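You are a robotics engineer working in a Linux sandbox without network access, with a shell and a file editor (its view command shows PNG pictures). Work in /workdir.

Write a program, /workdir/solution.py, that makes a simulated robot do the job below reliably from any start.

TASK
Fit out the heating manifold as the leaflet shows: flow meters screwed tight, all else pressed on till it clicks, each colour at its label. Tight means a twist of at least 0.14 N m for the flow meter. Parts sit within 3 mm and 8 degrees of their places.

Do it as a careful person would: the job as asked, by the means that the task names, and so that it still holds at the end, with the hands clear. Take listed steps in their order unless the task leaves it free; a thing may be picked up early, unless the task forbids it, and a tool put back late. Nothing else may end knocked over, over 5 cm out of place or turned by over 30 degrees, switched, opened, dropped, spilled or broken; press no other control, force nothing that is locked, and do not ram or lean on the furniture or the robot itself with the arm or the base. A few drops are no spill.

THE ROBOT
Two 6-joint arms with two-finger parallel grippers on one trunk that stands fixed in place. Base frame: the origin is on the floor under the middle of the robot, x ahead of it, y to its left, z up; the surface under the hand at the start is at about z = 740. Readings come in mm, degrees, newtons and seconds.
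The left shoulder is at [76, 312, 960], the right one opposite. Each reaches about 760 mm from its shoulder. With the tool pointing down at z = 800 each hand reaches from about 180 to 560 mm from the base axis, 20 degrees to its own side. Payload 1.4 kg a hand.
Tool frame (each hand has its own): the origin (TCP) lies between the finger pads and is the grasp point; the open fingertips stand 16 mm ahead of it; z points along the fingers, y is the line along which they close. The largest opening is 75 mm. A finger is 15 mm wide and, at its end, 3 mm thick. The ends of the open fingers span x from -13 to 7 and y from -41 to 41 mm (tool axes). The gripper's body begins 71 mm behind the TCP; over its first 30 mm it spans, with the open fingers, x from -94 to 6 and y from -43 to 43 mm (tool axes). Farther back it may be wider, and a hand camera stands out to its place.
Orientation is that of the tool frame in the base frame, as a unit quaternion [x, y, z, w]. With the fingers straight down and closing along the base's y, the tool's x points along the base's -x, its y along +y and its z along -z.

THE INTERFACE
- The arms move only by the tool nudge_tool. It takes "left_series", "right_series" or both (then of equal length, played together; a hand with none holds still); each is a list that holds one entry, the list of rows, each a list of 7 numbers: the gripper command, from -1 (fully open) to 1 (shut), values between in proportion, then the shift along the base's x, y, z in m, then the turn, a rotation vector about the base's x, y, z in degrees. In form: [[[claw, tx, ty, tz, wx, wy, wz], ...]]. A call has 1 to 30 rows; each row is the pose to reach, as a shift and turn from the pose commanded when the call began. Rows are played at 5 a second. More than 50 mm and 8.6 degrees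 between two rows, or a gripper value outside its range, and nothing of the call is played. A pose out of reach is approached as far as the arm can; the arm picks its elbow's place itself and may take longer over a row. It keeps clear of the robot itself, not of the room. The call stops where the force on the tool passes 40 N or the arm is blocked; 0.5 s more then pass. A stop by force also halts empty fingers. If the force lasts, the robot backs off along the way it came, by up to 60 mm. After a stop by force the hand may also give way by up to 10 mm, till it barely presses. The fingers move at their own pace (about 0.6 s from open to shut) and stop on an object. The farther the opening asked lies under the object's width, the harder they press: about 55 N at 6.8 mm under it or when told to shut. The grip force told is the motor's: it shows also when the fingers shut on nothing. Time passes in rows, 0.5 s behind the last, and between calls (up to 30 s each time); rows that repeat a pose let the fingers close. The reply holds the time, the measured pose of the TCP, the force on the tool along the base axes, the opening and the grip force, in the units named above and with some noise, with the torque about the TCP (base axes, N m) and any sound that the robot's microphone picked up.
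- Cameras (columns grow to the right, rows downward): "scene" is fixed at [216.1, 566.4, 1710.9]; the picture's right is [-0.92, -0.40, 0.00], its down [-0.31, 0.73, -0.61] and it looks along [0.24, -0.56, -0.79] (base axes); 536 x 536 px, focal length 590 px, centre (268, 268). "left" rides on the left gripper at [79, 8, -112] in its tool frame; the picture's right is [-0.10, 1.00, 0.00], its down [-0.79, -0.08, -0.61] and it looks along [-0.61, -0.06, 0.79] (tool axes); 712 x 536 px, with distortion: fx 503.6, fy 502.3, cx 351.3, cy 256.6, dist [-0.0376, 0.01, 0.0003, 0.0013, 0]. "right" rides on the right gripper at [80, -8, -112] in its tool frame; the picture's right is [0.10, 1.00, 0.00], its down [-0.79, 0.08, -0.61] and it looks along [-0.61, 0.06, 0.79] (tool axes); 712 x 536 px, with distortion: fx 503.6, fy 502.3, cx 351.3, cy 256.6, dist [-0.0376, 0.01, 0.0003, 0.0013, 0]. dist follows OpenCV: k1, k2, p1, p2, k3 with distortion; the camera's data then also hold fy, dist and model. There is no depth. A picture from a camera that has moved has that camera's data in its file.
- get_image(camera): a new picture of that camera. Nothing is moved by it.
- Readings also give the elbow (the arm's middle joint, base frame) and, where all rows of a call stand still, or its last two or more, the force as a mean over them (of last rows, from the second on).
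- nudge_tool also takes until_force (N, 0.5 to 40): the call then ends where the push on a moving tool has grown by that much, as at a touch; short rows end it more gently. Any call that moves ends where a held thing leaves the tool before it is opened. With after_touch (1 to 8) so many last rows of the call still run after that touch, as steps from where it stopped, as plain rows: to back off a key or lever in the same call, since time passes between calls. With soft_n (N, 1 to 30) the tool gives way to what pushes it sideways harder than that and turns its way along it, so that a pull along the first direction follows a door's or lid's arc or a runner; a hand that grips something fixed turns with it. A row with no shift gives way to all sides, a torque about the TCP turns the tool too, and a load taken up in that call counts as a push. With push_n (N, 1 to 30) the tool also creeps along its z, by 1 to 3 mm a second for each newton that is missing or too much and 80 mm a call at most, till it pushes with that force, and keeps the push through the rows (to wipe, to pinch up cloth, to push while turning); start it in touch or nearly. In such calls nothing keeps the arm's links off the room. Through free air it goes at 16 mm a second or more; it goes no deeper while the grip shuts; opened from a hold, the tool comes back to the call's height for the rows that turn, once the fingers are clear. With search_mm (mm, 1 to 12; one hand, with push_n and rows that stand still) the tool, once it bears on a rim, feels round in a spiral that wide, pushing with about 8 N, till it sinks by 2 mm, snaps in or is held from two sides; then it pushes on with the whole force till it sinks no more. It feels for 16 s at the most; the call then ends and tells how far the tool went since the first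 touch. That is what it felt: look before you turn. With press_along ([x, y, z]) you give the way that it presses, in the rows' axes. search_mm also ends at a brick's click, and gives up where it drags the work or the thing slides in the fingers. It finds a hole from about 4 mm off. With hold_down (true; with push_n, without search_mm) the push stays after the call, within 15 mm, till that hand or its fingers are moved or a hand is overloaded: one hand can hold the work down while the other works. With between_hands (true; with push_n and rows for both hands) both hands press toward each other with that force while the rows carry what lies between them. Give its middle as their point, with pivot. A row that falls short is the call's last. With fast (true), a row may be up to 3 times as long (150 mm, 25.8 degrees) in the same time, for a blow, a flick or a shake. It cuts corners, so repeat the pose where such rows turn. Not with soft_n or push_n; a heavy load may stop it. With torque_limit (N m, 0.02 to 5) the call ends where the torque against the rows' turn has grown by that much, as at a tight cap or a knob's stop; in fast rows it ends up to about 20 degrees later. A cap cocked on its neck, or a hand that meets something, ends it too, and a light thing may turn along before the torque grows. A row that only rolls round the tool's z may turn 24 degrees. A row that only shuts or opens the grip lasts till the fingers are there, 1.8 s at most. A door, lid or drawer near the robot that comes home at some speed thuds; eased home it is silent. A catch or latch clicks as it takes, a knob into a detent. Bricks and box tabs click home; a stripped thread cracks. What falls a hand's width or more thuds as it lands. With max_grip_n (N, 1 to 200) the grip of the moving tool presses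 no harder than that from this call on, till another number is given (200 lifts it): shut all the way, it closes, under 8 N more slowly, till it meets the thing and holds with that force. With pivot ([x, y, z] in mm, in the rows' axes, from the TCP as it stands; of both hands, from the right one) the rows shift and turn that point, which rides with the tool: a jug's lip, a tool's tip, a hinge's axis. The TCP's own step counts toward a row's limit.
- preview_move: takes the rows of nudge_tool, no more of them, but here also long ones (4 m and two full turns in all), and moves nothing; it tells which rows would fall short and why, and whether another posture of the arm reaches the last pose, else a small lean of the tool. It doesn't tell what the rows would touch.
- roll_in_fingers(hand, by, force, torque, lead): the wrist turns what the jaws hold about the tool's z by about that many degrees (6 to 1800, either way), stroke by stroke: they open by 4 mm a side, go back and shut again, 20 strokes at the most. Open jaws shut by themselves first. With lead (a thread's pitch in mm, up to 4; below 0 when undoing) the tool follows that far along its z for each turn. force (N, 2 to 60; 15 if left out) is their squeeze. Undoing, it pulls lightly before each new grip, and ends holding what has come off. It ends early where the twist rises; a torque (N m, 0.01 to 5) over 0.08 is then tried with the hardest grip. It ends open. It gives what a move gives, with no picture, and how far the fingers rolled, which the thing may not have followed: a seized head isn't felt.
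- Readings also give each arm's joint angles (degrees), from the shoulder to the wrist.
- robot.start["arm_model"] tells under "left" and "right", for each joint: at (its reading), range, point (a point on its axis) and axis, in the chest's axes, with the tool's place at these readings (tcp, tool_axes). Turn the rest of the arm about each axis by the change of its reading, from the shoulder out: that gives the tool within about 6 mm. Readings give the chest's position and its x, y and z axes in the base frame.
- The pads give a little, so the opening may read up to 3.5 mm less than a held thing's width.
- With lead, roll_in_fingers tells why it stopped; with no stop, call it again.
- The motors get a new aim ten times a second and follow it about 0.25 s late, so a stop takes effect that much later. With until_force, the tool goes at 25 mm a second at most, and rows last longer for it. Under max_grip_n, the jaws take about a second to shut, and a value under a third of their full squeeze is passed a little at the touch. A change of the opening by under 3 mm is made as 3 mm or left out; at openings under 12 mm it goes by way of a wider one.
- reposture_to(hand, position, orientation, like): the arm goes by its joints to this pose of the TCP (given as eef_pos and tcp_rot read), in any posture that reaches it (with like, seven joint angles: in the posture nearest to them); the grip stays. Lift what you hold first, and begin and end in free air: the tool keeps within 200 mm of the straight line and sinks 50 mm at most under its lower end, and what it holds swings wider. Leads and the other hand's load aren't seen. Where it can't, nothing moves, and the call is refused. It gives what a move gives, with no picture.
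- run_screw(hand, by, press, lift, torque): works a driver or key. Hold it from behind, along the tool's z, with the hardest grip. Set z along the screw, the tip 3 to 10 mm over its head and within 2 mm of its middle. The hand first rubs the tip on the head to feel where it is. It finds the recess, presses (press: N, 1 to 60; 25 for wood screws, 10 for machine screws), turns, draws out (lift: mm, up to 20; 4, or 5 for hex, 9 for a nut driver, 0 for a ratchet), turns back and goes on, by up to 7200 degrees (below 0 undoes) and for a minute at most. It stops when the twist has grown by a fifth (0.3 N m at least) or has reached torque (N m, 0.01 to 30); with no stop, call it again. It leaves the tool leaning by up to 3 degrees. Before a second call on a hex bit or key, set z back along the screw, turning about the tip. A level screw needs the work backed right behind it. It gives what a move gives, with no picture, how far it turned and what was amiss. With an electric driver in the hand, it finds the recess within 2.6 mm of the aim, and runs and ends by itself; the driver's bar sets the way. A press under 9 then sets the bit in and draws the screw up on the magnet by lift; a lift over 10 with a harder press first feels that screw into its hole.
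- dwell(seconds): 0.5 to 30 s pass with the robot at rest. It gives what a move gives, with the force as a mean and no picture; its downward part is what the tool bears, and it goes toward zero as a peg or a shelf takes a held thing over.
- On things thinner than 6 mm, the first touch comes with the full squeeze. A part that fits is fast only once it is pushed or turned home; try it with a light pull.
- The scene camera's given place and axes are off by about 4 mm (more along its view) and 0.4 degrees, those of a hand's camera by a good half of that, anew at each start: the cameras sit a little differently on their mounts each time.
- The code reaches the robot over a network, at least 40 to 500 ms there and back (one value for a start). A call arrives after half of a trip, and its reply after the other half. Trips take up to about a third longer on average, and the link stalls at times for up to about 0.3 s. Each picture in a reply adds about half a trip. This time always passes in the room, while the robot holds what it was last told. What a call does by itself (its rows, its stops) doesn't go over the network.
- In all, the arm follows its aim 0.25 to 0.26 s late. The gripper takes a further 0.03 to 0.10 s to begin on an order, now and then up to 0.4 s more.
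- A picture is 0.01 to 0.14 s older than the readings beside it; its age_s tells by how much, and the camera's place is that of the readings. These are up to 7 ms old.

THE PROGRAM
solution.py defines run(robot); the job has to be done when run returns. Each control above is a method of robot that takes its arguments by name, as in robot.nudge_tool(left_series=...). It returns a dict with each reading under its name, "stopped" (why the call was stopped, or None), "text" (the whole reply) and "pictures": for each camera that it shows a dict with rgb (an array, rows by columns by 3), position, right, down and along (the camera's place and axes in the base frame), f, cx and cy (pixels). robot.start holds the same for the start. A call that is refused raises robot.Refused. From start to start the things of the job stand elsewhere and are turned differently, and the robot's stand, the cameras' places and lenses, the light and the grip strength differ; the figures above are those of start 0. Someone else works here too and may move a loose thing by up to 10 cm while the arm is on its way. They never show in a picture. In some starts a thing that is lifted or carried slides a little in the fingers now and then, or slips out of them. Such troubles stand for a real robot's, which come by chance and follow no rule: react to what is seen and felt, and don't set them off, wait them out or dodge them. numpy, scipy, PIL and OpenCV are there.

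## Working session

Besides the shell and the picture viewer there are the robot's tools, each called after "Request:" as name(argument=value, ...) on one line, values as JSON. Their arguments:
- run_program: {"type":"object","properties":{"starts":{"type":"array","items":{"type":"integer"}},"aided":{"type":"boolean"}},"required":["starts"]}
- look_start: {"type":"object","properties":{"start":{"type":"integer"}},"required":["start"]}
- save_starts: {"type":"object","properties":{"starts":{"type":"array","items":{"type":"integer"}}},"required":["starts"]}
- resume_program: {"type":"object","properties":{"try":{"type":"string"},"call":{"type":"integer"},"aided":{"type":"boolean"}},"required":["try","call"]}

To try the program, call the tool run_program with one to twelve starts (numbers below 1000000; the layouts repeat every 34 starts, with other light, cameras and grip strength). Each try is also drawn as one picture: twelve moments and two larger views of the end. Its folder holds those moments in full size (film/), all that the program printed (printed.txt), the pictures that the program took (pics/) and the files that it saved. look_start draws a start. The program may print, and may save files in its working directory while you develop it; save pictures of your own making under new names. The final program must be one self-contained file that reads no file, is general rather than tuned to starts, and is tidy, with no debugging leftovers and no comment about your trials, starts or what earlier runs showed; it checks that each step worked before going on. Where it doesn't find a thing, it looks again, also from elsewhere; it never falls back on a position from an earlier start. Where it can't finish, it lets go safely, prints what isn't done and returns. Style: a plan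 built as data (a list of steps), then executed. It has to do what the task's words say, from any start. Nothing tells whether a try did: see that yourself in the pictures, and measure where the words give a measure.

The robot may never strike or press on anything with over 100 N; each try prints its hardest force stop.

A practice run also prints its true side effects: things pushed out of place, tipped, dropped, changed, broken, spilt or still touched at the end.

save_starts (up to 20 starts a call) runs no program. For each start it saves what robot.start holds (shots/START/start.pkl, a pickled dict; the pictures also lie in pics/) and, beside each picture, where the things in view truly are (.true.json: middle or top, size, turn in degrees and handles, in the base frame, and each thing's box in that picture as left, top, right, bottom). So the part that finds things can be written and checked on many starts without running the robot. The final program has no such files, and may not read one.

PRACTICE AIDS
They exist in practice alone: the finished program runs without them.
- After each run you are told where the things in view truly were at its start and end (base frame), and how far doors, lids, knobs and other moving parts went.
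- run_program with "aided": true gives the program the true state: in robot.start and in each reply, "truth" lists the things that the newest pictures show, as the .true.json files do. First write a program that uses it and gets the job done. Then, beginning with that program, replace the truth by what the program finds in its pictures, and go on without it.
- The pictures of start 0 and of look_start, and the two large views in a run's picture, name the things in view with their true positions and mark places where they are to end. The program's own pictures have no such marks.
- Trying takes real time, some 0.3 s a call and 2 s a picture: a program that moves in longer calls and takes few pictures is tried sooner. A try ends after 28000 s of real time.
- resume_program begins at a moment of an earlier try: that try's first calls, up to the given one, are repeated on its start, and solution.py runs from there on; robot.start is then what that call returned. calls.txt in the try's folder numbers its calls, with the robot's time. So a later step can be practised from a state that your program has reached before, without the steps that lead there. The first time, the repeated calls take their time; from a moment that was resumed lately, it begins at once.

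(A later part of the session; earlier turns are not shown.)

```bash
cd /workdir; ls; wc -l src/*.py; ls runs 2>/dev/null | tail -8; cat mk.sh
```

```text
anchor.py
ba.py
build.sh
dev
dev.txt
errfit.py
errfit2.py
exp1.py
fitman.py
kin.py
layouts.py
mk.sh
montage.py
ortho.py
pics
runs
sfm.py
shots
solution.py
src
start0
tmp
   182 src/a_geometry.py
    86 src/b_chain.py
   280 src/c_vision.py
   225 src/d_things.py
    75 src/e_calibration.py
   291 src/f_scene.py
   238 src/g_arm.py
   311 src/h_planning.py
   157 src/i_worker.py
   329 src/j_fitter.py
    67 src/k_plan.py
  2241 total
032_start145
032_start147
032_start192
033_start0
034_start145
034_start147
034_start153
034_start192
#!/bin/bash
cd /workdir
if [ $# -eq 0 ]; then cat src/*.py | grep -v '^ *say(' > solution.py; else cat src/*.py "${@/#/dev/}" > solution.py; fi
python -c "
import ast;ast.parse(open('solution.py').read())"; python -m pyflakes solution.py 2>/dev/null | grep -i undefined
```

```bash
cd /workdir/dev; cat story.py; cat exp17.py; cat hooks.py
```

```text
import sys,re
run=sys.argv[1];a,b=(map(int,sys.argv[2:4]) if len(sys.argv)>2 else (0,9999));out=[]
for l in open(f'/workdir/runs/{run}/dev.txt'):
    m=re.match(r'\[(\d+)\] (.*)',l)
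    if not m or not a<=int(m[1])<=b: continue
    t=re.sub(r' +',' ',re.sub(r'\.0\b','',m[2])).replace('[ ','[')
    t=re.sub(r'(press on|screw in) the .*? at (circuit \d|the \w+ bar) ?','',t).replace('thermometer','ga').replace('wing handle','ha').replace('valve head','he')
    if t.startswith('CARRY'): out.append(f'\n[{m[1]}] '+re.sub(r'(\d)\.\d(?=[ \]])',r'\1',t[6:]))
    elif t.startswith('shut'): out.append(' gap'+re.search(r'gap (\S+)',t)[1])
    elif t.startswith('TROUBLE'): out.append(' !'+t[8:].replace('the part has to be taken in another way','another way').replace('the fingers do not get hold of the part','miss').replace('the part is not where it was','not there')[:75])
    elif t.startswith('DONE'): out.append(' DONE')
    elif t.startswith('pick') and 'None None' in t: out.append(' blind')
print(run,''.join(out))

LOOKS[0]=False
DROPS=[];RNG=[None];_insert=Fitter.insert
def insert(s,arm,step):
    if not DROPS: return _insert(s,arm,step)
    mode=DROPS.pop();rng=RNG[0];O=s.scene.obstacles();sg=1 if arm.side=='left' else -1;lean0=s.carry.place.hold.lean
    for _ in range(3000):
        spot={'m':(rng.uniform(-125,-92),rng.uniform(-170,240)),'r':(rng.uniform(-280,-230),rng.uniform(-200,300)),'f':(rng.uniform(-200,120),sg*rng.uniform(220,430))}[mode]
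        lean=lean0+rng.choice([-1,1])*rng.uniform(40,60)
        if not -15<lean<75: continue
        tool=pose((*spot,TABLE+rng.uniform(45,75)),hand_axes(arm.bearing(np.r_[spot,0])+rng.uniform(-70,70),lean));l=arm.links_for(tool)
        if l is None or arm.chain.slack(l)<8 or room(arm,[tool,raised(tool,30)],O)<10 or apply(tool,arm.cloud())[:,2].min()<TABLE+12: continue
        try: route(arm,tool,O)
        except Trouble: continue
        s.travel(arm,tool);arm.set_fingers(arm.grip.width+10);arm.slide(raised(arm.tool,40));arm.set_fingers(0);say('TROUBLE DROPPED',mode,arm.held,tool[:3,3].round());raise Trouble('dropped')
    return _insert(s,arm,step)
Fitter.insert=insert
def main(robot):
    k=which(robot);w=Fitter(robot);w.survey();rng=RNG[0]=np.random.default_rng(k+SEED);plan=make_plan(w.scene.rooms)
    for sort,count in still_wanted(plan).items(): w.find(*sort,count)
    for i in STEPS:
        if i==4 and not plan[0].done: continue
        st=plan[i];DROPS[:]=list(rng.choice(list('mmrff'),NDROP))
        try: w.carry_out(st,still_wanted(plan)[st.kind,st.colour]);say('DONE',st)
        except Trouble as e: say('TROUBLE',e)
    w.review([s.part for s in plan if s.done and s.kind is not METER]);w.withdraw()
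SEED=200;STEPS=[12,13,16,0,4,9,14];NDROP=2;CAP=1300;TCAP=4200
_choose=Fitter.choose
def choose(s,parts,seat): return _choose(s,[p for p in parts if p.tilt] or parts,seat)
Fitter.choose=choose
run=guarded(main)

# ======================= DEV =======================
import pickle,time,traceback,sys
np.set_printoptions(precision=1,suppress=True,linewidth=200,floatmode='fixed')
DEVLOG=open('dev.txt','w');VIEWS=[];NCALL=[0];CAP=1900;T0=time.time();TCAP=4500
def say(*a):
    print(f'[{NCALL[0]}]',*[round(float(x),2) if isinstance(x,(float,np.floating)) else x for x in a],file=DEVLOG,flush=True)
class Spy:
    def __init__(s,r): s.r=r;s.start=r.start;s.Refused=r.Refused;s.truth=None
    def __getattr__(s,n):
        def f(**k):
            r=getattr(s.r,n)(**k);NCALL[0]+=1
            if NCALL[0]>CAP or time.time()-T0>TCAP: raise SystemExit('cap')
            odd=[l for l in r.get('text','').split('\n') if l and not l.startswith(('stops so','time','left_','right_','chest','left joints','right joints'))]
            if odd and n!='get_image': say('   >>',' / '.join(odd)[:400])
            if 'pictures' in r and n=='get_image': s.pic=r['pictures'][k['camera']];s.truth=r.get('truth')
            return r
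        return f
_look=Arm.look
def look(s):
    v=_look(s);p=dict(s.robot.pic);p['rgb']=cv2.imencode('.jpg',p['rgb'],[1,96,cv2.IMWRITE_JPEG_SAMPLING_FACTOR,cv2.IMWRITE_JPEG_SAMPLING_FACTOR_444])[1]
    v.rec=dict(call=NCALL[0],pic=p,side=s.side,pose=v.pose,gap=s.gap,tool=s.tool,truth=s.robot.truth,fits=[],parts=[(q.kind.name,q.colour,q.pose.copy(),q.state) for q in WORKER[0].scene.parts],held=s.held and (s.held.kind.name,s.in_hand.copy()));VIEWS.append(v.rec);return v
Arm.look=look
_mv=View.move_to
def mv(s,c):
    s.rec['tool']=c@inverse(s.pose)@s.rec['tool'];_mv(s,c);s.rec['pose']=c
View.move_to=mv
_reg=Lookout.register
def reg(s,arm,view):
    c=view.pose;m=_reg(s,arm,view);view.rec['manifold']=m
    if m is None or np.linalg.norm(step_between(c,inverse(m)@view.pose)[:3])>1.5: say('view',len(VIEWS)-1,arm.side,'manifold',None if m is None else step_between(c,inverse(m)@view.pose))
    return m
Lookout.register=reg
WORKER=[None];_init=Lookout.__init__
def init(s,r): WORKER[0]=s;_init(s,r)
Lookout.__init__=init
def guarded(f):
    def run(robot):
        t=time.time()
        try: f(Spy(robot))
        except BaseException: say(traceback.format_exc());_print(traceback.format_exc()[-300:])
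        finally: say('real time',time.time()-t,'cpu',time.process_time());pickle.dump(VIEWS,open('views.pkl','wb'));pickle.dump(PLAYS,open('plays.pkl','wb'))
    return run
PLAYS=[];_play=Arm.play
def play(s,aims,**k):
    rec=dict(call=NCALL[0],side=s.side,q0=s.q.copy(),aim0=s.aim.copy(),aims=np.array(aims),links0=s.links,who=sys._getframe(1).f_code.co_name,held=bool(s.held),opts=k,path=np.array(sys._getframe(1).f_locals.get('path',[])),fr=s.friction.copy(),sag=s.sag.copy())
    r=_play(s,aims,**k);rec.update(q=s.q.copy(),links=s.links,stop=r,F=s.reply[s.side+'_ft_force'],T=s.reply[s.side+'_ft_torque'],time=s.reply['time']);PLAYS.append(rec);return r
Arm.play=play
STARTS={0: [247, 484, 280, -443], 1: [252, 479, 275, -450], 2: [302, 141, 278, -441], 3: [247, 468, 274, -452], 4: [243, 487, 280, -436], 5: [250, 472, 273, -450], 6: [252, 478, 275, -447], 7: [239, 489, 281, -432], 8: [258, 472, 304, -148], 9: [246, 485, 279, -440], 10: [245, 485, 276, -437], 11: [257, 464, 266, -457], 12: [253, 474, 270, -449], 13: [243, 476, 275, -443], 14: [308, 132, 274, -450], 15: [262, 465, 266, -461], 16: [246, 480, 276, -442], 17: [248, 483, 275, -442], 18: [244, 486, 280, -438], 19: [308, 126, 266, -457], 20: [244, 486, 279, -435], 21: [232, 482, 285, -432], 22: [249, 479, 274, -444], 23: [327, 222, 278, -435], 24: [240, 489, 285, -434], 25: [249, 478, 275, -444], 26: [252, 478, 271, -445], 27: [251, 477, 276, -448], 28: [254, 474, 270, -447], 29: [258, 470, 269, -454], 30: [250, 473, 270, -448], 31: [278, 436, 242, -483], 32: [252, 474, 271, -448], 33: [304, 132, 279, -443]}
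def which(robot): return min(STARTS,key=lambda s:np.linalg.norm(np.r_[robot.start['left_eef_pos'][:2],robot.start['right_eef_pos'][:2]]-STARTS[s]))

def ft(arm):
    r=arm.reply;s=arm.side
    return f"F {np.array(r.get(s+'_mean force',r[s+'_ft_force']))} T {(np.array(r[s+'_ft_torque'])*100).round().astype(int)} gap {arm.gap} grip {r[s+'_grip_force']} t {r['time']}"
TN={METER:'flow meter',COLLAR:'lock collar',HEAD:'valve head',GAUGE:'pipe thermometer',HANDLE:'wing handle',VENT:'air vent'}
def tru(arm,kind,near):
    T=[t for t in (getattr(arm.robot,'truth',None) or []) if t['name']==TN[kind]]
    if not T: return None
    t=min(T,key=lambda t:np.linalg.norm(np.array(t['centre'][:2])-apply(inverse(arm.calibration.base),near)[:2]));return [t['centre'],t['yaw'],t['tilt'],t['foot_top_z']]
def note(view,kind,fit):
    if fit: view.rec['fits'].append((kind.name,fit.pose))
    return ''
def show(c): return c and f'{c.part} {c.part.pose[:3,3].round()} t{c.part.tilt} {c.pick.hold.arm.side[0]} g{c.pick.hold.grip.width:.0f}/{c.pick.hold.grip.height} lean {c.pick.hold.lean} {heading(c.pick.tool):.0f}>{heading(c.place.tool):.0f}{" steep"*int(c.pick.steep)} w {c.worth:.1f} to {c.place.where[:2,3]} t{tilt_of(c.place.where):.0f}'
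def rel(arm,seat):
    p=arm.part_pose;return np.r_[p[:3,3]-seat[:3,3],step_between(seat,p)[3:]]
LOOKS=[True]
def devlook(w,arm,step,part=None):
    if not LOOKS[0]: return ''
    v=arm.look();f=w.scene.find_manifold(v,arm.calibration.doubt(*arm.sight));m=f.pose if f else np.eye(4);v.rec['manifold']=m
    kind=(part or arm.held).kind;g=part.pose if part else arm.part_pose;ax=spin(2,heading(arm.tool))
    fit=v.fit(kind.shape,g,freedom((2.5,2,2.5),(2.5,2.5,5*(kind is HANDLE)),ax),w.scene.solids(part),10,apply(g,(0,0,kind.height/2)));note(v,kind,fit)
    ref=step.seat if step else part.pose;p=inverse(m)@fit.pose;v.rec['ref']=ref
    return f"view {len(VIEWS)-1} seen(ahead,left,up) {ax.T@(p[:3,3]-ref[:3,3])} believed {ax.T@((inverse(m)@g)[:3,3]-ref[:3,3])} tilt {tilt_of(p):.1f} yaw {yaw_of(p):.0f} sup {fit.support:.2f} {f is not None} {tru(arm,kind,g[:3,3])}"
_print=print
def print(*a,**k):
    if 'file' in k: _print(*a,**k)
    else: _print('PRINT',*a,file=DEVLOG,flush=True)
```

```bash
cd /workdir; cat src/i_worker.py src/j_fitter.py src/k_plan.py
```

```text
# ------------------------------------------------------------------ looking

class Lookout:
    """Both arms, with what they know of the scene and their ways to learn more."""

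    # Views of the manifold: target x and y, swing off the bearing, lean, range.
    CALIBRATION_VIEWS = [(0, 70, 10, 22, 320), (0, 60, 45, 12, 290), (0, 100, -35, 15, 280),
                         (-10, 0, 0, 8, 300), (20, -40, 20, 38, 260), (0, 150, 40, 32, 260),
                         (-30, 20, -25, 36, 240)]
    # Views of the table: target x and y, swing off the bearing.
    TABLE_VIEWS = {"left": [(-170, 360, 0), (-80, 380, 0), (20, 370, 0)],
                   "right": [(-230, -170, 0), (-220, -330, 0), (-120, -370, 0),
                             (-20, -340, 0), (110, -330, 0), (200, -250, 0), (110, -200, 35)]}
    PATIENCE = 110

    def __init__(self, robot):
        self.scene = Scene()
        self.arms = self.left, self.right = Arm(robot, "left"), Arm(robot, "right")
        self.out = set(self.arms)       # the arms that are not parked
        self.patience = self.PATIENCE   # how many more views a search may take

    def park(self, arm):
        if arm in self.out:
            arm.anchor()
            arm.follow(route(arm, arm.tool_at(Arm.PARKED), self.scene.obstacles()))
            self.out.remove(arm)

    def travel(self, arm, tool):
        for other in self.arms:
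            if other is not arm:
                self.park(other)
        self.out.add(arm)
        arm.anchor()
        arm.follow(route(arm, tool, self.scene.obstacles()))

    def look_at(self, arm, target, swing, lean, far):
        tool = viewpoint(arm, np.array(target, float), swing, lean, far,
                         self.scene.obstacles())
        if tool is not None:
            with suppress(Trouble):
                self.travel(arm, tool)
                return arm.look()
        return None

    def register(self, arm, view):
        """Learns from the manifold in the view, and tells where it seems to be."""
        doubt = arm.calibration.doubt(*arm.sight)
        fit = self.scene.find_manifold(view, doubt)
        if fit is None and len(arm.calibration.sights) > 4:
            fit = self.scene.find_manifold(view, 3 * doubt)
        if fit is None:
            return None
        camera = inverse(fit.pose) @ view.pose
        arm.calibration.learn(*arm.sight, camera, fit.information)
        view.move_to(arm.calibration.camera(*arm.sight)[0])
        return view.pose @ inverse(camera)

    def calibrate(self, arm):
        hand = arm.chain.sense[0] * -1
        pending = [(x, hand * y + 30 * (hand < 0), hand * swing, lean, far)
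                   for x, y, swing, lean, far in self.CALIBRATION_VIEWS] * 2
        for x, y, *view in pending:
            view = self.look_at(arm, (x, y, FLOW_TOP), *view)
            manifold = view and self.register(arm, view)
            if manifold is not None:
                self.scene.read_labels(view, manifold)
            if len(arm.calibration.sights) >= len(self.CALIBRATION_VIEWS):
                return
        if len(arm.calibration.sights) < 4:
            raise Trouble(f"the {arm.side} camera does not find the manifold")

    def scan(self, arm, x, y, swing, sought=None, far=340):
        view = self.look_at(arm, (x, y, TABLE + 20), swing, 14, far)
        if view:
            self.scene.take_stock(view, sought)

    def survey(self):
        """Finds the manifold, its labels' colours and the parts."""
        for arm in self.arms:
            arm.calibration.root[:3, 3] = apply(self.left.calibration.base, arm.chain.root)
            self.calibrate(arm)
            for view in self.TABLE_VIEWS[arm.side]:
                self.scan(arm, *view)
        self.scene.outline_rack()
        if not self.scene.rooms:
            raise Trouble("the labels' colours cannot be made out")

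    def find(self, kind, colour, wanted, around=None):
        """The loose parts of that sort; looks about while too few are known."""
        around = (0, 380 if kind.spigot else -260) if around is None else around[:2]
        targets = grid(range(-250, 200, 85), range(-460, 520, 120), 0)[:, :2]
        targets = sorted(targets, key=lambda target: np.linalg.norm(target - around))
        views = [(*around, 0), (*around, 45), (*around, -45)]
        views += [(*target, 35 * (n % 3 - 1)) for n, target in enumerate(targets)]
        for taken, (x, y, swing) in enumerate(views[:self.patience]):
            known = self.scene.loose(kind, colour)
            sure = sum(p.tilt == 0 or p.clearness > 0.5 for p in known)
            if sure >= wanted or sure and taken >= 14:
                break
            self.patience -= 1
            self.scan(self.nearer_arm(y), x, y, swing, kind)
            for part in self.scene.loose(kind, colour):
                if part not in known:
                    self.confirm(part)
        return sorted(self.scene.loose(kind, colour), key=lambda p: -p.clearness)[:wanted]

    def nearer_arm(self, y):
        return self.left if y > 60 else self.right

    def confirm(self, part):
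        """Looks at a newly found part from closer by, and forgets it if it is not seen again."""
        part.clearness = 0.01
        for swing in (-30, 30, 0):
            self.scan(self.nearer_arm(part.middle[1]), *part.middle[:2], swing, part.kind, 260)
            if part.clearness > 0.6 or part not in self.scene.parts:
                return
        if part.clearness < 0.25:
            self.scene.parts.remove(part)

    def review(self, parts):
        """Looks over the fitted parts, and notes which are no longer home."""
        states = {part: [] for part in parts}
        for swing, part in itertools.product((0, 30, -30), parts):
            if "fast" not in states[part]:
                arm = self.nearer_arm(part.middle[1])
                view = self.look_at(arm, part.middle, swing, 20, 250)
                manifold = view and self.register(arm, view)
                for other in parts if manifold is not None else ():
                    states[other].append(self.scene.fitted_state(view, manifold, other))
        say("REVIEW", [(str(p), [s for s in seen if s]) for p, seen in states.items() if "fast" not in seen or "seated" in seen or "gone" in seen], len(states[parts[0]]))
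        for part, seen in states.items():
            if "fast" not in seen and ("seated" in seen or seen.count("gone") > 1):
                part.state = "seated"
                if "seated" not in seen:
                    self.scene.parts.remove(part)

    def inspect(self, arm, view):
        """Finds how the held part sits in the fingers, where it may have slid."""
        kind, others = arm.held.kind, self.scene.solids()
        axes = spin(2, heading(arm.tool))
        turns = 2.5, 2.5, 3 * (kind is HANDLE or lies(arm.part_pose))
        free = freedom((2.5, 1.2, 1.5), turns, axes)
        middle = pose((0, 0, kind.height / 2))

        def attempt(x=0, z=0, tilt=0):
            centre = moved(arm.part_pose @ middle, np.r_[axes @ (x, 0, z), axes[:, 1] * tilt])
            return view.fit(kind.shape, centre @ inverse(middle), free, others, 10, centre[:3, 3])

        fit = attempt()
        if fit.support < kind.support:
            fit = max([fit] + [attempt(*slide) for slide in itertools.product(
                (-6, 0, 6), (-12, -6, 0, 6, 12), (-12, 0, 12))], key=lambda f: f.support)
        say("held", len(VIEWS) - 1, np.kron(np.eye(2), axes.T) @ step_between(arm.part_pose, fit.pose), fit.support, fit.count, "tilt", tilt_of(fit.pose), note(view, kind, fit))
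        if fit.support > 0.75 * kind.support:
            arm.in_hand = inverse(arm.tool) @ fit.pose


# ------------------------------------------------------------------ fitting

class Fitter(Lookout):
    """Carries out the steps of the plan."""

    FORCES = (25, 31, 37)   # for a part to click, tried in turn
    PITCH = 1.6             # of a flow meter's thread
    TIGHT = 0.27            # the leaflet's twist, and the wrist's friction on top
    # Where to try for a socket, ahead of and beside its seen place.
    PECKS = [(0, 0), (0, 0), (1.5, 0), (-1.5, 0), (3, 0), (-3, 0), (0, 1.3), (0, -1.3),
             (2, 1.3), (-2, -1.3), (2, -1.3), (-2, 1.3)]

    def __init__(self, robot):
        super().__init__(robot)
        self.carry = None       # the one that is under way
        self.stance = None      # the end of it that the hand is working at
        self.shunned = []       # the tool poses at which there was trouble
        self.missed = []        # where a close look did not show a part
        self.last_seen = None   # where the part in hand, or next to be, was last

    def carry_out(self, step, wanted):
        """Does one step; wanted parts of its sort should still be loose."""
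        self.shunned, self.missed, self.patience = [], [], self.PATIENCE
        self.last_seen = step.part and step.seat[:3, 3]
        for _ in range(8):
            try:
                self.recover()
                if step.part not in self.scene.parts:
                    self.mount(step, wanted)
                if step.part.state == "seated":
                    (self.tighten if step.fastening == "screw in" else self.press_again)(step)
                return
            except Trouble as trouble:
                print(f"Trying to {step}: {trouble}.")
                say("TROUBLE", step, trouble)
                if self.stance:
                    self.shunned.append(self.stance.tool)
                    self.stance = None
        raise Trouble(f"gave up trying to {step}")

    def recover(self):
        """Gets both hands empty and off the things."""
        for arm in self.arms:
            if arm.held and not arm.grips(arm.grip.width):
                self.scene.parts.remove(arm.held)
                self.last_seen, arm.held = arm.tool[:3, 3], None
                self.shunned, self.patience = [], self.PATIENCE
                arm.set_fingers(arm.grip.width + PICK_PLAY)
            if arm.held:
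                self.put_aside(arm)

    def mount(self, step, wanted):
        """Brings a part to the step's seat, by way of the table if need be."""
        for _ in range(8):
            if self.last_seen is not None and np.linalg.norm(self.last_seen - step.seat[:3, 3]) < 90:
                self.look_into(step)
            parts = self.find(step.kind, step.colour, wanted, self.last_seen)
            if not parts:
                raise Trouble("no such part is to be found")
            self.carry = carry = self.choose(parts, step.seat)
            say("CARRY", step, show(carry))
            if carry is None:
                self.clear_out(parts[0])
                continue
            arm = self.grasp(carry)
            arm.slide(self.stance.lifted(35), 8)
            self.inspect(arm, arm.look())
            self.stance = carry.place
            if carry.place.where is not step.seat:
                self.set_down(arm, carry.place.where)
                continue
            self.release(arm, self.insert(arm, step))
            step.part, carry.part.pose, self.stance = carry.part, step.seat, None
            return
        raise Trouble("no hand can bring the part to its place")

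    def look_into(self, step):
        """Takes stock of a part that has been left loose in the step's socket."""
        kind, arm = step.kind, self.nearer_arm(step.seat[1, 3])
        self.last_seen = step.seat[:3, 3] + (-140, 0, 0)
        view = self.look_at(arm, step.seat[:3, 3], 0, 14, 230)
        if view:
            self.register(arm, view)
            others = self.scene.solids(*self.scene.loose(kind, step.colour))
            seen = [self.scene.examine(view, kind, raised(step.seat, high), others, known=True)
                    for high in (0, kind.bite, kind.rim)]
            seen = [part for part in seen if part and part.colour == step.colour]
            self.scene.parts += sorted(seen, key=lambda part: part.clearness)[-1:]

    def choose(self, parts, seat):
        """The next carry: of the easiest of the parts, or of one in its way.
        Where there is no other way, the soft arm may graze something."""
        def planner(part, ignored=(), graze=0):
            obstacles = self.scene.obstacles(part, *ignored) + (0, 0, 0, graze)
            return Planner(self.arms, part, obstacles, self.shunned)

        parts = [p for p in parts if p.tilt == 0] or parts[:1]
        carry = next_carry([planner(part) for part in parts], seat)
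        if carry is None or carry.worth < -32:
            loose = [p for p in self.scene.parts if p.state == "loose"]
            wished = next_carry([planner(part, loose) for part in parts], seat,
                                carry.worth + 6 if carry else -np.inf)
            if wished:
                blocker = min((p for p in loose if p is not wished.part),
                              key=lambda p: wished.pick.room_beside(p))
                carry = planner(blocker).to_table(blocker.tilt, None, -np.inf) or carry
        for graze in (2, 4) if parts[0].tilt == 0 else ():
            carry = carry or next_carry([planner(part, (), graze) for part in parts], seat)
        return carry

    def clear_out(self, part):
        """Pinches a part that no hold suits anyhow, and leaves it on open table."""
        self.confirm(part)
        if part not in self.scene.parts:
            return
        level = max(TABLE, apply(part.pose, part.kind.cloud)[:, 2].min())
        lump = Part(LUMP, "", pose((*part.middle[:2], level)))
        carries = (Planner(self.arms, lump, self.scene.obstacles(part) + (0, 0, 0, graze),
                           self.shunned).to_table(0, None, -np.inf) for graze in (0, 2, 4))
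        carry = next(filter(None, carries), None)
        say("CARRY LUMP", show(carry))
        if carry is None:
            raise Trouble("no hand can get at the part")
        self.stance, hold = carry.pick, carry.pick.hold
        arm, arm.opening = hold.arm, WIDEST
        self.travel(arm, carry.pick.before(60))
        arm.slide(raised(carry.pick.tool, 4), 8)
        arm.close_in(hold.point, apply(carry.pick.tool, hold.point), 1.5)
        arm.set_fingers(0, max_grip_n=hold.grip.force)
        say("shut", step_between(arm.tool, carry.pick.tool), ft(arm))
        self.scene.parts.remove(part)
        self.last_seen = part.middle
        arm.slide(carry.pick.lifted(35), 8)
        if arm.gap > 4:
            self.travel(arm, raised(carry.place.tool, 20))
            arm.slide(raised(carry.place.tool, 2), 5)
            self.last_seen = carry.place.where[:3, 3]
        arm.set_fingers(WIDEST)
        arm.slide(backed(arm.tool, 55), 7)

    def grasp(self, carry):
        """Takes hold of the part, looking again on the way in; tells with which arm.
        A part that was missed and then found in the same place may be hidden from here."""
        part, stance, hold = carry.part, carry.pick, carry.pick.hold
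        arm = hold.arm
        arm.opening, arm.grip = min(hold.grip.width + PICK_PLAY, WIDEST), hold.grip
        self.stance, self.last_seen = stance, part.middle
        self.travel(arm, stance.before(60))
        for back in (25, 0):
            view = arm.look()
            seen = self.scene.recognise(view, part)
            say("pick", len(VIEWS) - 1, part, seen and step_between(part.pose, seen.pose), seen and seen.clearness, note(view, part.kind, seen))
            if seen:
                turned = np.linalg.norm(step_between(part.pose, seen.pose)[3:])
                part.pose, part.clearness = seen.pose, max(part.clearness, seen.clearness)
                self.stance = stance = Stance(hold, part.pose, stance.turn, stance.obstacles)
                if turned > 20 or stance.worth == -np.inf:
                    raise Trouble("the part has to be taken in another way")
            elif back and all(np.linalg.norm(part.middle - spot) > 8 for spot in self.missed):
                self.missed.append(part.middle)
                self.scene.parts.remove(part)
                self.scene.take_stock(view, part.kind)
                self.stance = None
                raise Trouble("the part is not where it was")
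            arm.slide(raised(stance.before(back), 4), 8)
        target = apply(stance.tool, hold.point)
        arm.close_in(hold.point, target, 1.5)
        say("at", step_between(arm.tool, stance.tool), ft(arm))
        if np.linalg.norm(apply(arm.tool, hold.point) - target) < 7:
            if hold.grip.dip:
                arm.lower(hold.point, target - hold.grip.dip * UP)
            arm.set_fingers(0, max_grip_n=hold.grip.force)
        say("shut", step_between(arm.tool, stance.tool), ft(arm))
        if not arm.grips(hold.grip.width):
            arm.set_fingers(hold.grip.width + PICK_PLAY)
            arm.slide(stance.before(60))
            self.confirm(part)
            raise Trouble("the fingers do not get hold of the part")
        arm.held, part.state = part, "held"
        arm.in_hand = inverse(arm.tool) @ part.pose @ upright(
            (0, 0, 0), stance.turn - carry.place.turn)
        arm.in_hand[1, 3] = 0
        return arm

    def set_down(self, arm, where):
        """Puts the held part on the table."""
        self.travel(arm, arm.tool_for(raised(where, 20)))
        self.inspect(arm, arm.look())
        arm.slide(arm.tool_for(raised(where, 5)), 5)
        off = (arm.part_pose - where)[:3, 3] * (1, 1, 0)
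        arm.lower(arm.in_hand[:3, 3], where[:3, 3] + off - 7 * UP)
        say("down", rel(arm, where), ft(arm))
        arm.held.state = "loose"
        self.release(arm, shifted(where, (arm.part_pose - where)[:3, 3] * (1, 1, 0)))

    def put_aside(self, arm):
        """Puts the held part on a free spot, upright if the hold allows it."""
        kind, place, obstacles = arm.held.kind, self.carry.place, self.scene.obstacles()
        for tilt, spot in itertools.product((0, *kind.tilts), free_spots(obstacles)):
            stances = [Stance(place.hold, upright(spot, yaw) @ kind.resting(tilt),
                              place.turn, obstacles, 0) for yaw in range(0, 360, 15)]
            best = max(stances, key=lambda stance: stance.promise)
            if best.promise > -20 and best.worth > -22:
                return self.set_down(arm, best.where)
        raise Trouble("there is nowhere to put the part down")

    def sight(self, arm, seat):
        """Where the seat is, by a picture that also shows the held part."""
        view = arm.look()
        manifold = self.register(arm, view)
        if arm.held:
            self.inspect(arm, view)
        return seat if manifold is None else manifold @ seat

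    def insert(self, arm, step):
        """Gets the held part into its socket, and presses it home if it clicks."""
        kind, part = step.kind, arm.held
        self.travel(arm, arm.tool_for(raised(step.seat, kind.rim + 30)))
        seat = self.sight(arm, step.seat)
        for peck in self.PECKS:
            arm.slide(arm.tool_for(raised(seat, kind.rim + 8)), 5)
            seat = self.sight(arm, step.seat)
            foot = arm.in_hand[:3, 3]
            mouth = seat[:3, 3] + spin(2, heading(arm.tool)) @ (*peck, kind.rim)
            arm.settle(foot, mouth, 0.8)
            say("over", rel(arm, raised(seat, kind.rim)), ft(arm))
            arm.lower(foot, mouth - 12 * UP)
            depth = mouth[2] - arm.part_pose[2, 3]
            say("landed", rel(arm, raised(seat, kind.rim)), ft(arm))
            say("DEV", devlook(self, arm, step))
            if not arm.grips(arm.grip.width):
                raise Trouble("the part has left the fingers")
            if depth > kind.sink:
                if step.fastening == "screw in":
                    part.state = "seated"
                    return raised(seat, kind.bite)
                if self.press(arm, seat):
                    say("DEV", devlook(self, arm, step))
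                    part.state = "fast"
                    return seat
        arm.slide(arm.tool_for(raised(seat, kind.rim + 30)), 5)
        raise Trouble("the part does not go home")

    def press(self, arm, seat):
        """Pushes harder and harder till the part clicks."""
        kind = arm.held.kind
        if kind.rim > 20:
            arm.slide(arm.tool_for(raised(seat, kind.bite)), 4)
            say("slid", rel(arm, seat), ft(arm))
        if arm.part_pose[2, 3] - seat[2, 3] > kind.bite + 8:
            return False
        for force in self.FORCES:
            stopped = arm.push(arm.tool_for(seat), arm.in_hand[:3, 3], force)
            say("pushed", force, rel(arm, seat), ft(arm), stopped)
            if "snap" in arm.sounds or "click" in arm.sounds:
                return True
        return False

    def press_again(self, step):
        """Presses on a part that has come up from its seat."""
        planner = Planner(self.arms, step.part, self.scene.obstacles(step.part), self.shunned)
        self.carry = planner.carry(step.seat, step.seat, -np.inf)
        if self.carry is None:
            raise Trouble("no hand can get at the part")
        arm = self.grasp(self.carry)
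        self.press(arm, self.sight(arm, step.seat))
        self.release(arm, step.seat)
        step.part.state = "fast"

    def release(self, arm, where):
        """Lets the held part go where it stands, and backs off."""
        part = arm.held
        arm.relax()
        arm.held, part.pose = None, where
        arm.set_fingers(arm.grip.width + PLACE_PLAY + 2)
        arm.slide(backed(arm.tool, 55), 7)
        say("DEV", devlook(self, arm, None, part))

    def tighten(self, step):
        """Screws a flow meter in, stroke by stroke.  The fingers squeeze so
        lightly that they slip on it before its thread can strip."""
        part = step.part
        hold, yaws = best_turning(self.arms, step.seat, self.scene.obstacles(part))
        say("TURN", hold.arm.side, hold.lean, len(yaws), yaws[:1])
        if len(yaws) < 5:
            raise Trouble("no hand has room to turn the meter")
        arm, wide = hold.arm, hold.grip.width + 12
        arm.opening = wide
        self.travel(arm, backed(hold.tool(step.seat, yaws[0]), 50))
        seat = self.sight(arm, step.seat)

        def tool(yaw):
            return hold.tool(raised(seat, max(0, METER.bite - part.turned * self.PITCH / 360)), yaw)

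        arm.slide(tool(yaws[0]), 8)
        while part.state != "fast" and part.turned < 2600:
            arm.close_in(hold.point, apply(tool(yaws[0]), hold.point), 2)
            arm.set_fingers(0, max_grip_n=17 + max(0, part.turned - 1200) / 100)
            arm.play([arm.aim] * 2)
            if not arm.grips(hold.grip.width):
                break
            done = 0
            while part.state != "fast" and done < len(yaws) - 1:
                piece = yaws[done + 1:done + (30 if part.turned < 750 else 7)]
                path = [arm.links_for(tool(yaw)) for yaw in piece]
                twist = arm.twist(path, hold.point)
                done, part.turned = done + len(piece), part.turned + 6 * len(piece)
                say("turn", part.turned, twist, step_between(tool(piece[-1]), arm.tool), ft(arm))
                if twist > self.TIGHT:
                    part.state = "fast"
            arm.relax()
            arm.set_fingers(wide)
            if part.state != "fast":
                arm.follow([arm.links_for(tool(yaw)) for yaw in yaws[done - 1::-1]])
        arm.set_fingers(wide)
        arm.slide(backed(arm.tool, 55), 7)
        say("DEV", devlook(self, arm, step, part))
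        if part.state != "fast":
            raise Trouble("the meter does not get tight")

    def withdraw(self):
        """Leaves both hands empty, open and clear of the work."""
        with suppress(Trouble, self.left.robot.Refused):
            self.recover()
        for arm in self.arms * 2:
            with suppress(Trouble, arm.robot.Refused):
                self.park(arm)


# ---------------------------------------------------------------- the plan

@dataclass
class Step:
    """One part to be fitted."""
    kind: Kind
    colour: str
    seat: np.ndarray
    fastening: str
    place: str
    part: Part = None       # once one is in that place

    def __str__(self):
        name = f"{self.colour} {self.kind.name}".strip()
        return f"{self.fastening} the {name} at {self.place}"

    @property
    def done(self):
        return self.part is not None and self.part.state == "fast"


def make_plan(rooms):
    """The leaflet's steps in its order, for these colours of the room labels."""
    circuits = [(y, f"circuit {n}") for n, y in enumerate(CIRCUITS, 1)]
    bars = [(colour, *BARS[colour], f"the {name} bar")
            for colour, name in (("blue", "return"), ("red", "flow"))]
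    return (
        [Step(METER, "", pose((FLOW_X, y, FLOW_TOP - 11.5)), "screw in", place)
         for y, place in circuits]
        + [Step(COLLAR, "", pose((FLOW_X, y, FLOW_TOP - 2.5)), "press on", place)
           for y, place in circuits]
        + [Step(HEAD, colour, pose((RETURN_X, y, RETURN_TOP - 13)), "press on", place)
           for colour, (y, place) in zip(rooms, circuits)]
        + [Step(GAUGE, colour, pose((x, GAUGE_Y, top - 11.5)), "press on", place)
           for colour, x, top, place in bars]
        + [Step(HANDLE, colour, pose((x, STEM_Y, top - 9.3)), "press on", place)
           for colour, x, top, place in bars]
        + [Step(VENT, "", pose((x, VENT_Y, top - 11.5)), "press on", place)
           for _, x, top, place in bars])


def still_wanted(plan):
    """How many parts of each sort the plan still needs."""
    return Counter((step.kind, step.colour) for step in plan if not step.done)


def run(robot):
    fitter, plan = Fitter(robot), []
    try:
        fitter.survey()
        plan = make_plan(fitter.scene.rooms)
        for sort, count in still_wanted(plan).items():
            fitter.find(*sort, count)
        for _ in range(3):
            for step in plan:
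                if not step.done:
                    fitter.carry_out(step, still_wanted(plan)[step.kind, step.colour])
            fitter.review([step.part for step in plan if step.fastening == "press on"])
            if not still_wanted(plan):
                break
    except (Trouble, robot.Refused) as trouble:
        print(f"Stopped: {trouble}.")
    fitter.withdraw()
    undone = [str(step) for step in plan if not step.done] if plan else ["the whole job"]
    print(f"Not done: {'; '.join(undone)}." if undone else "The manifold is fitted out.")
```

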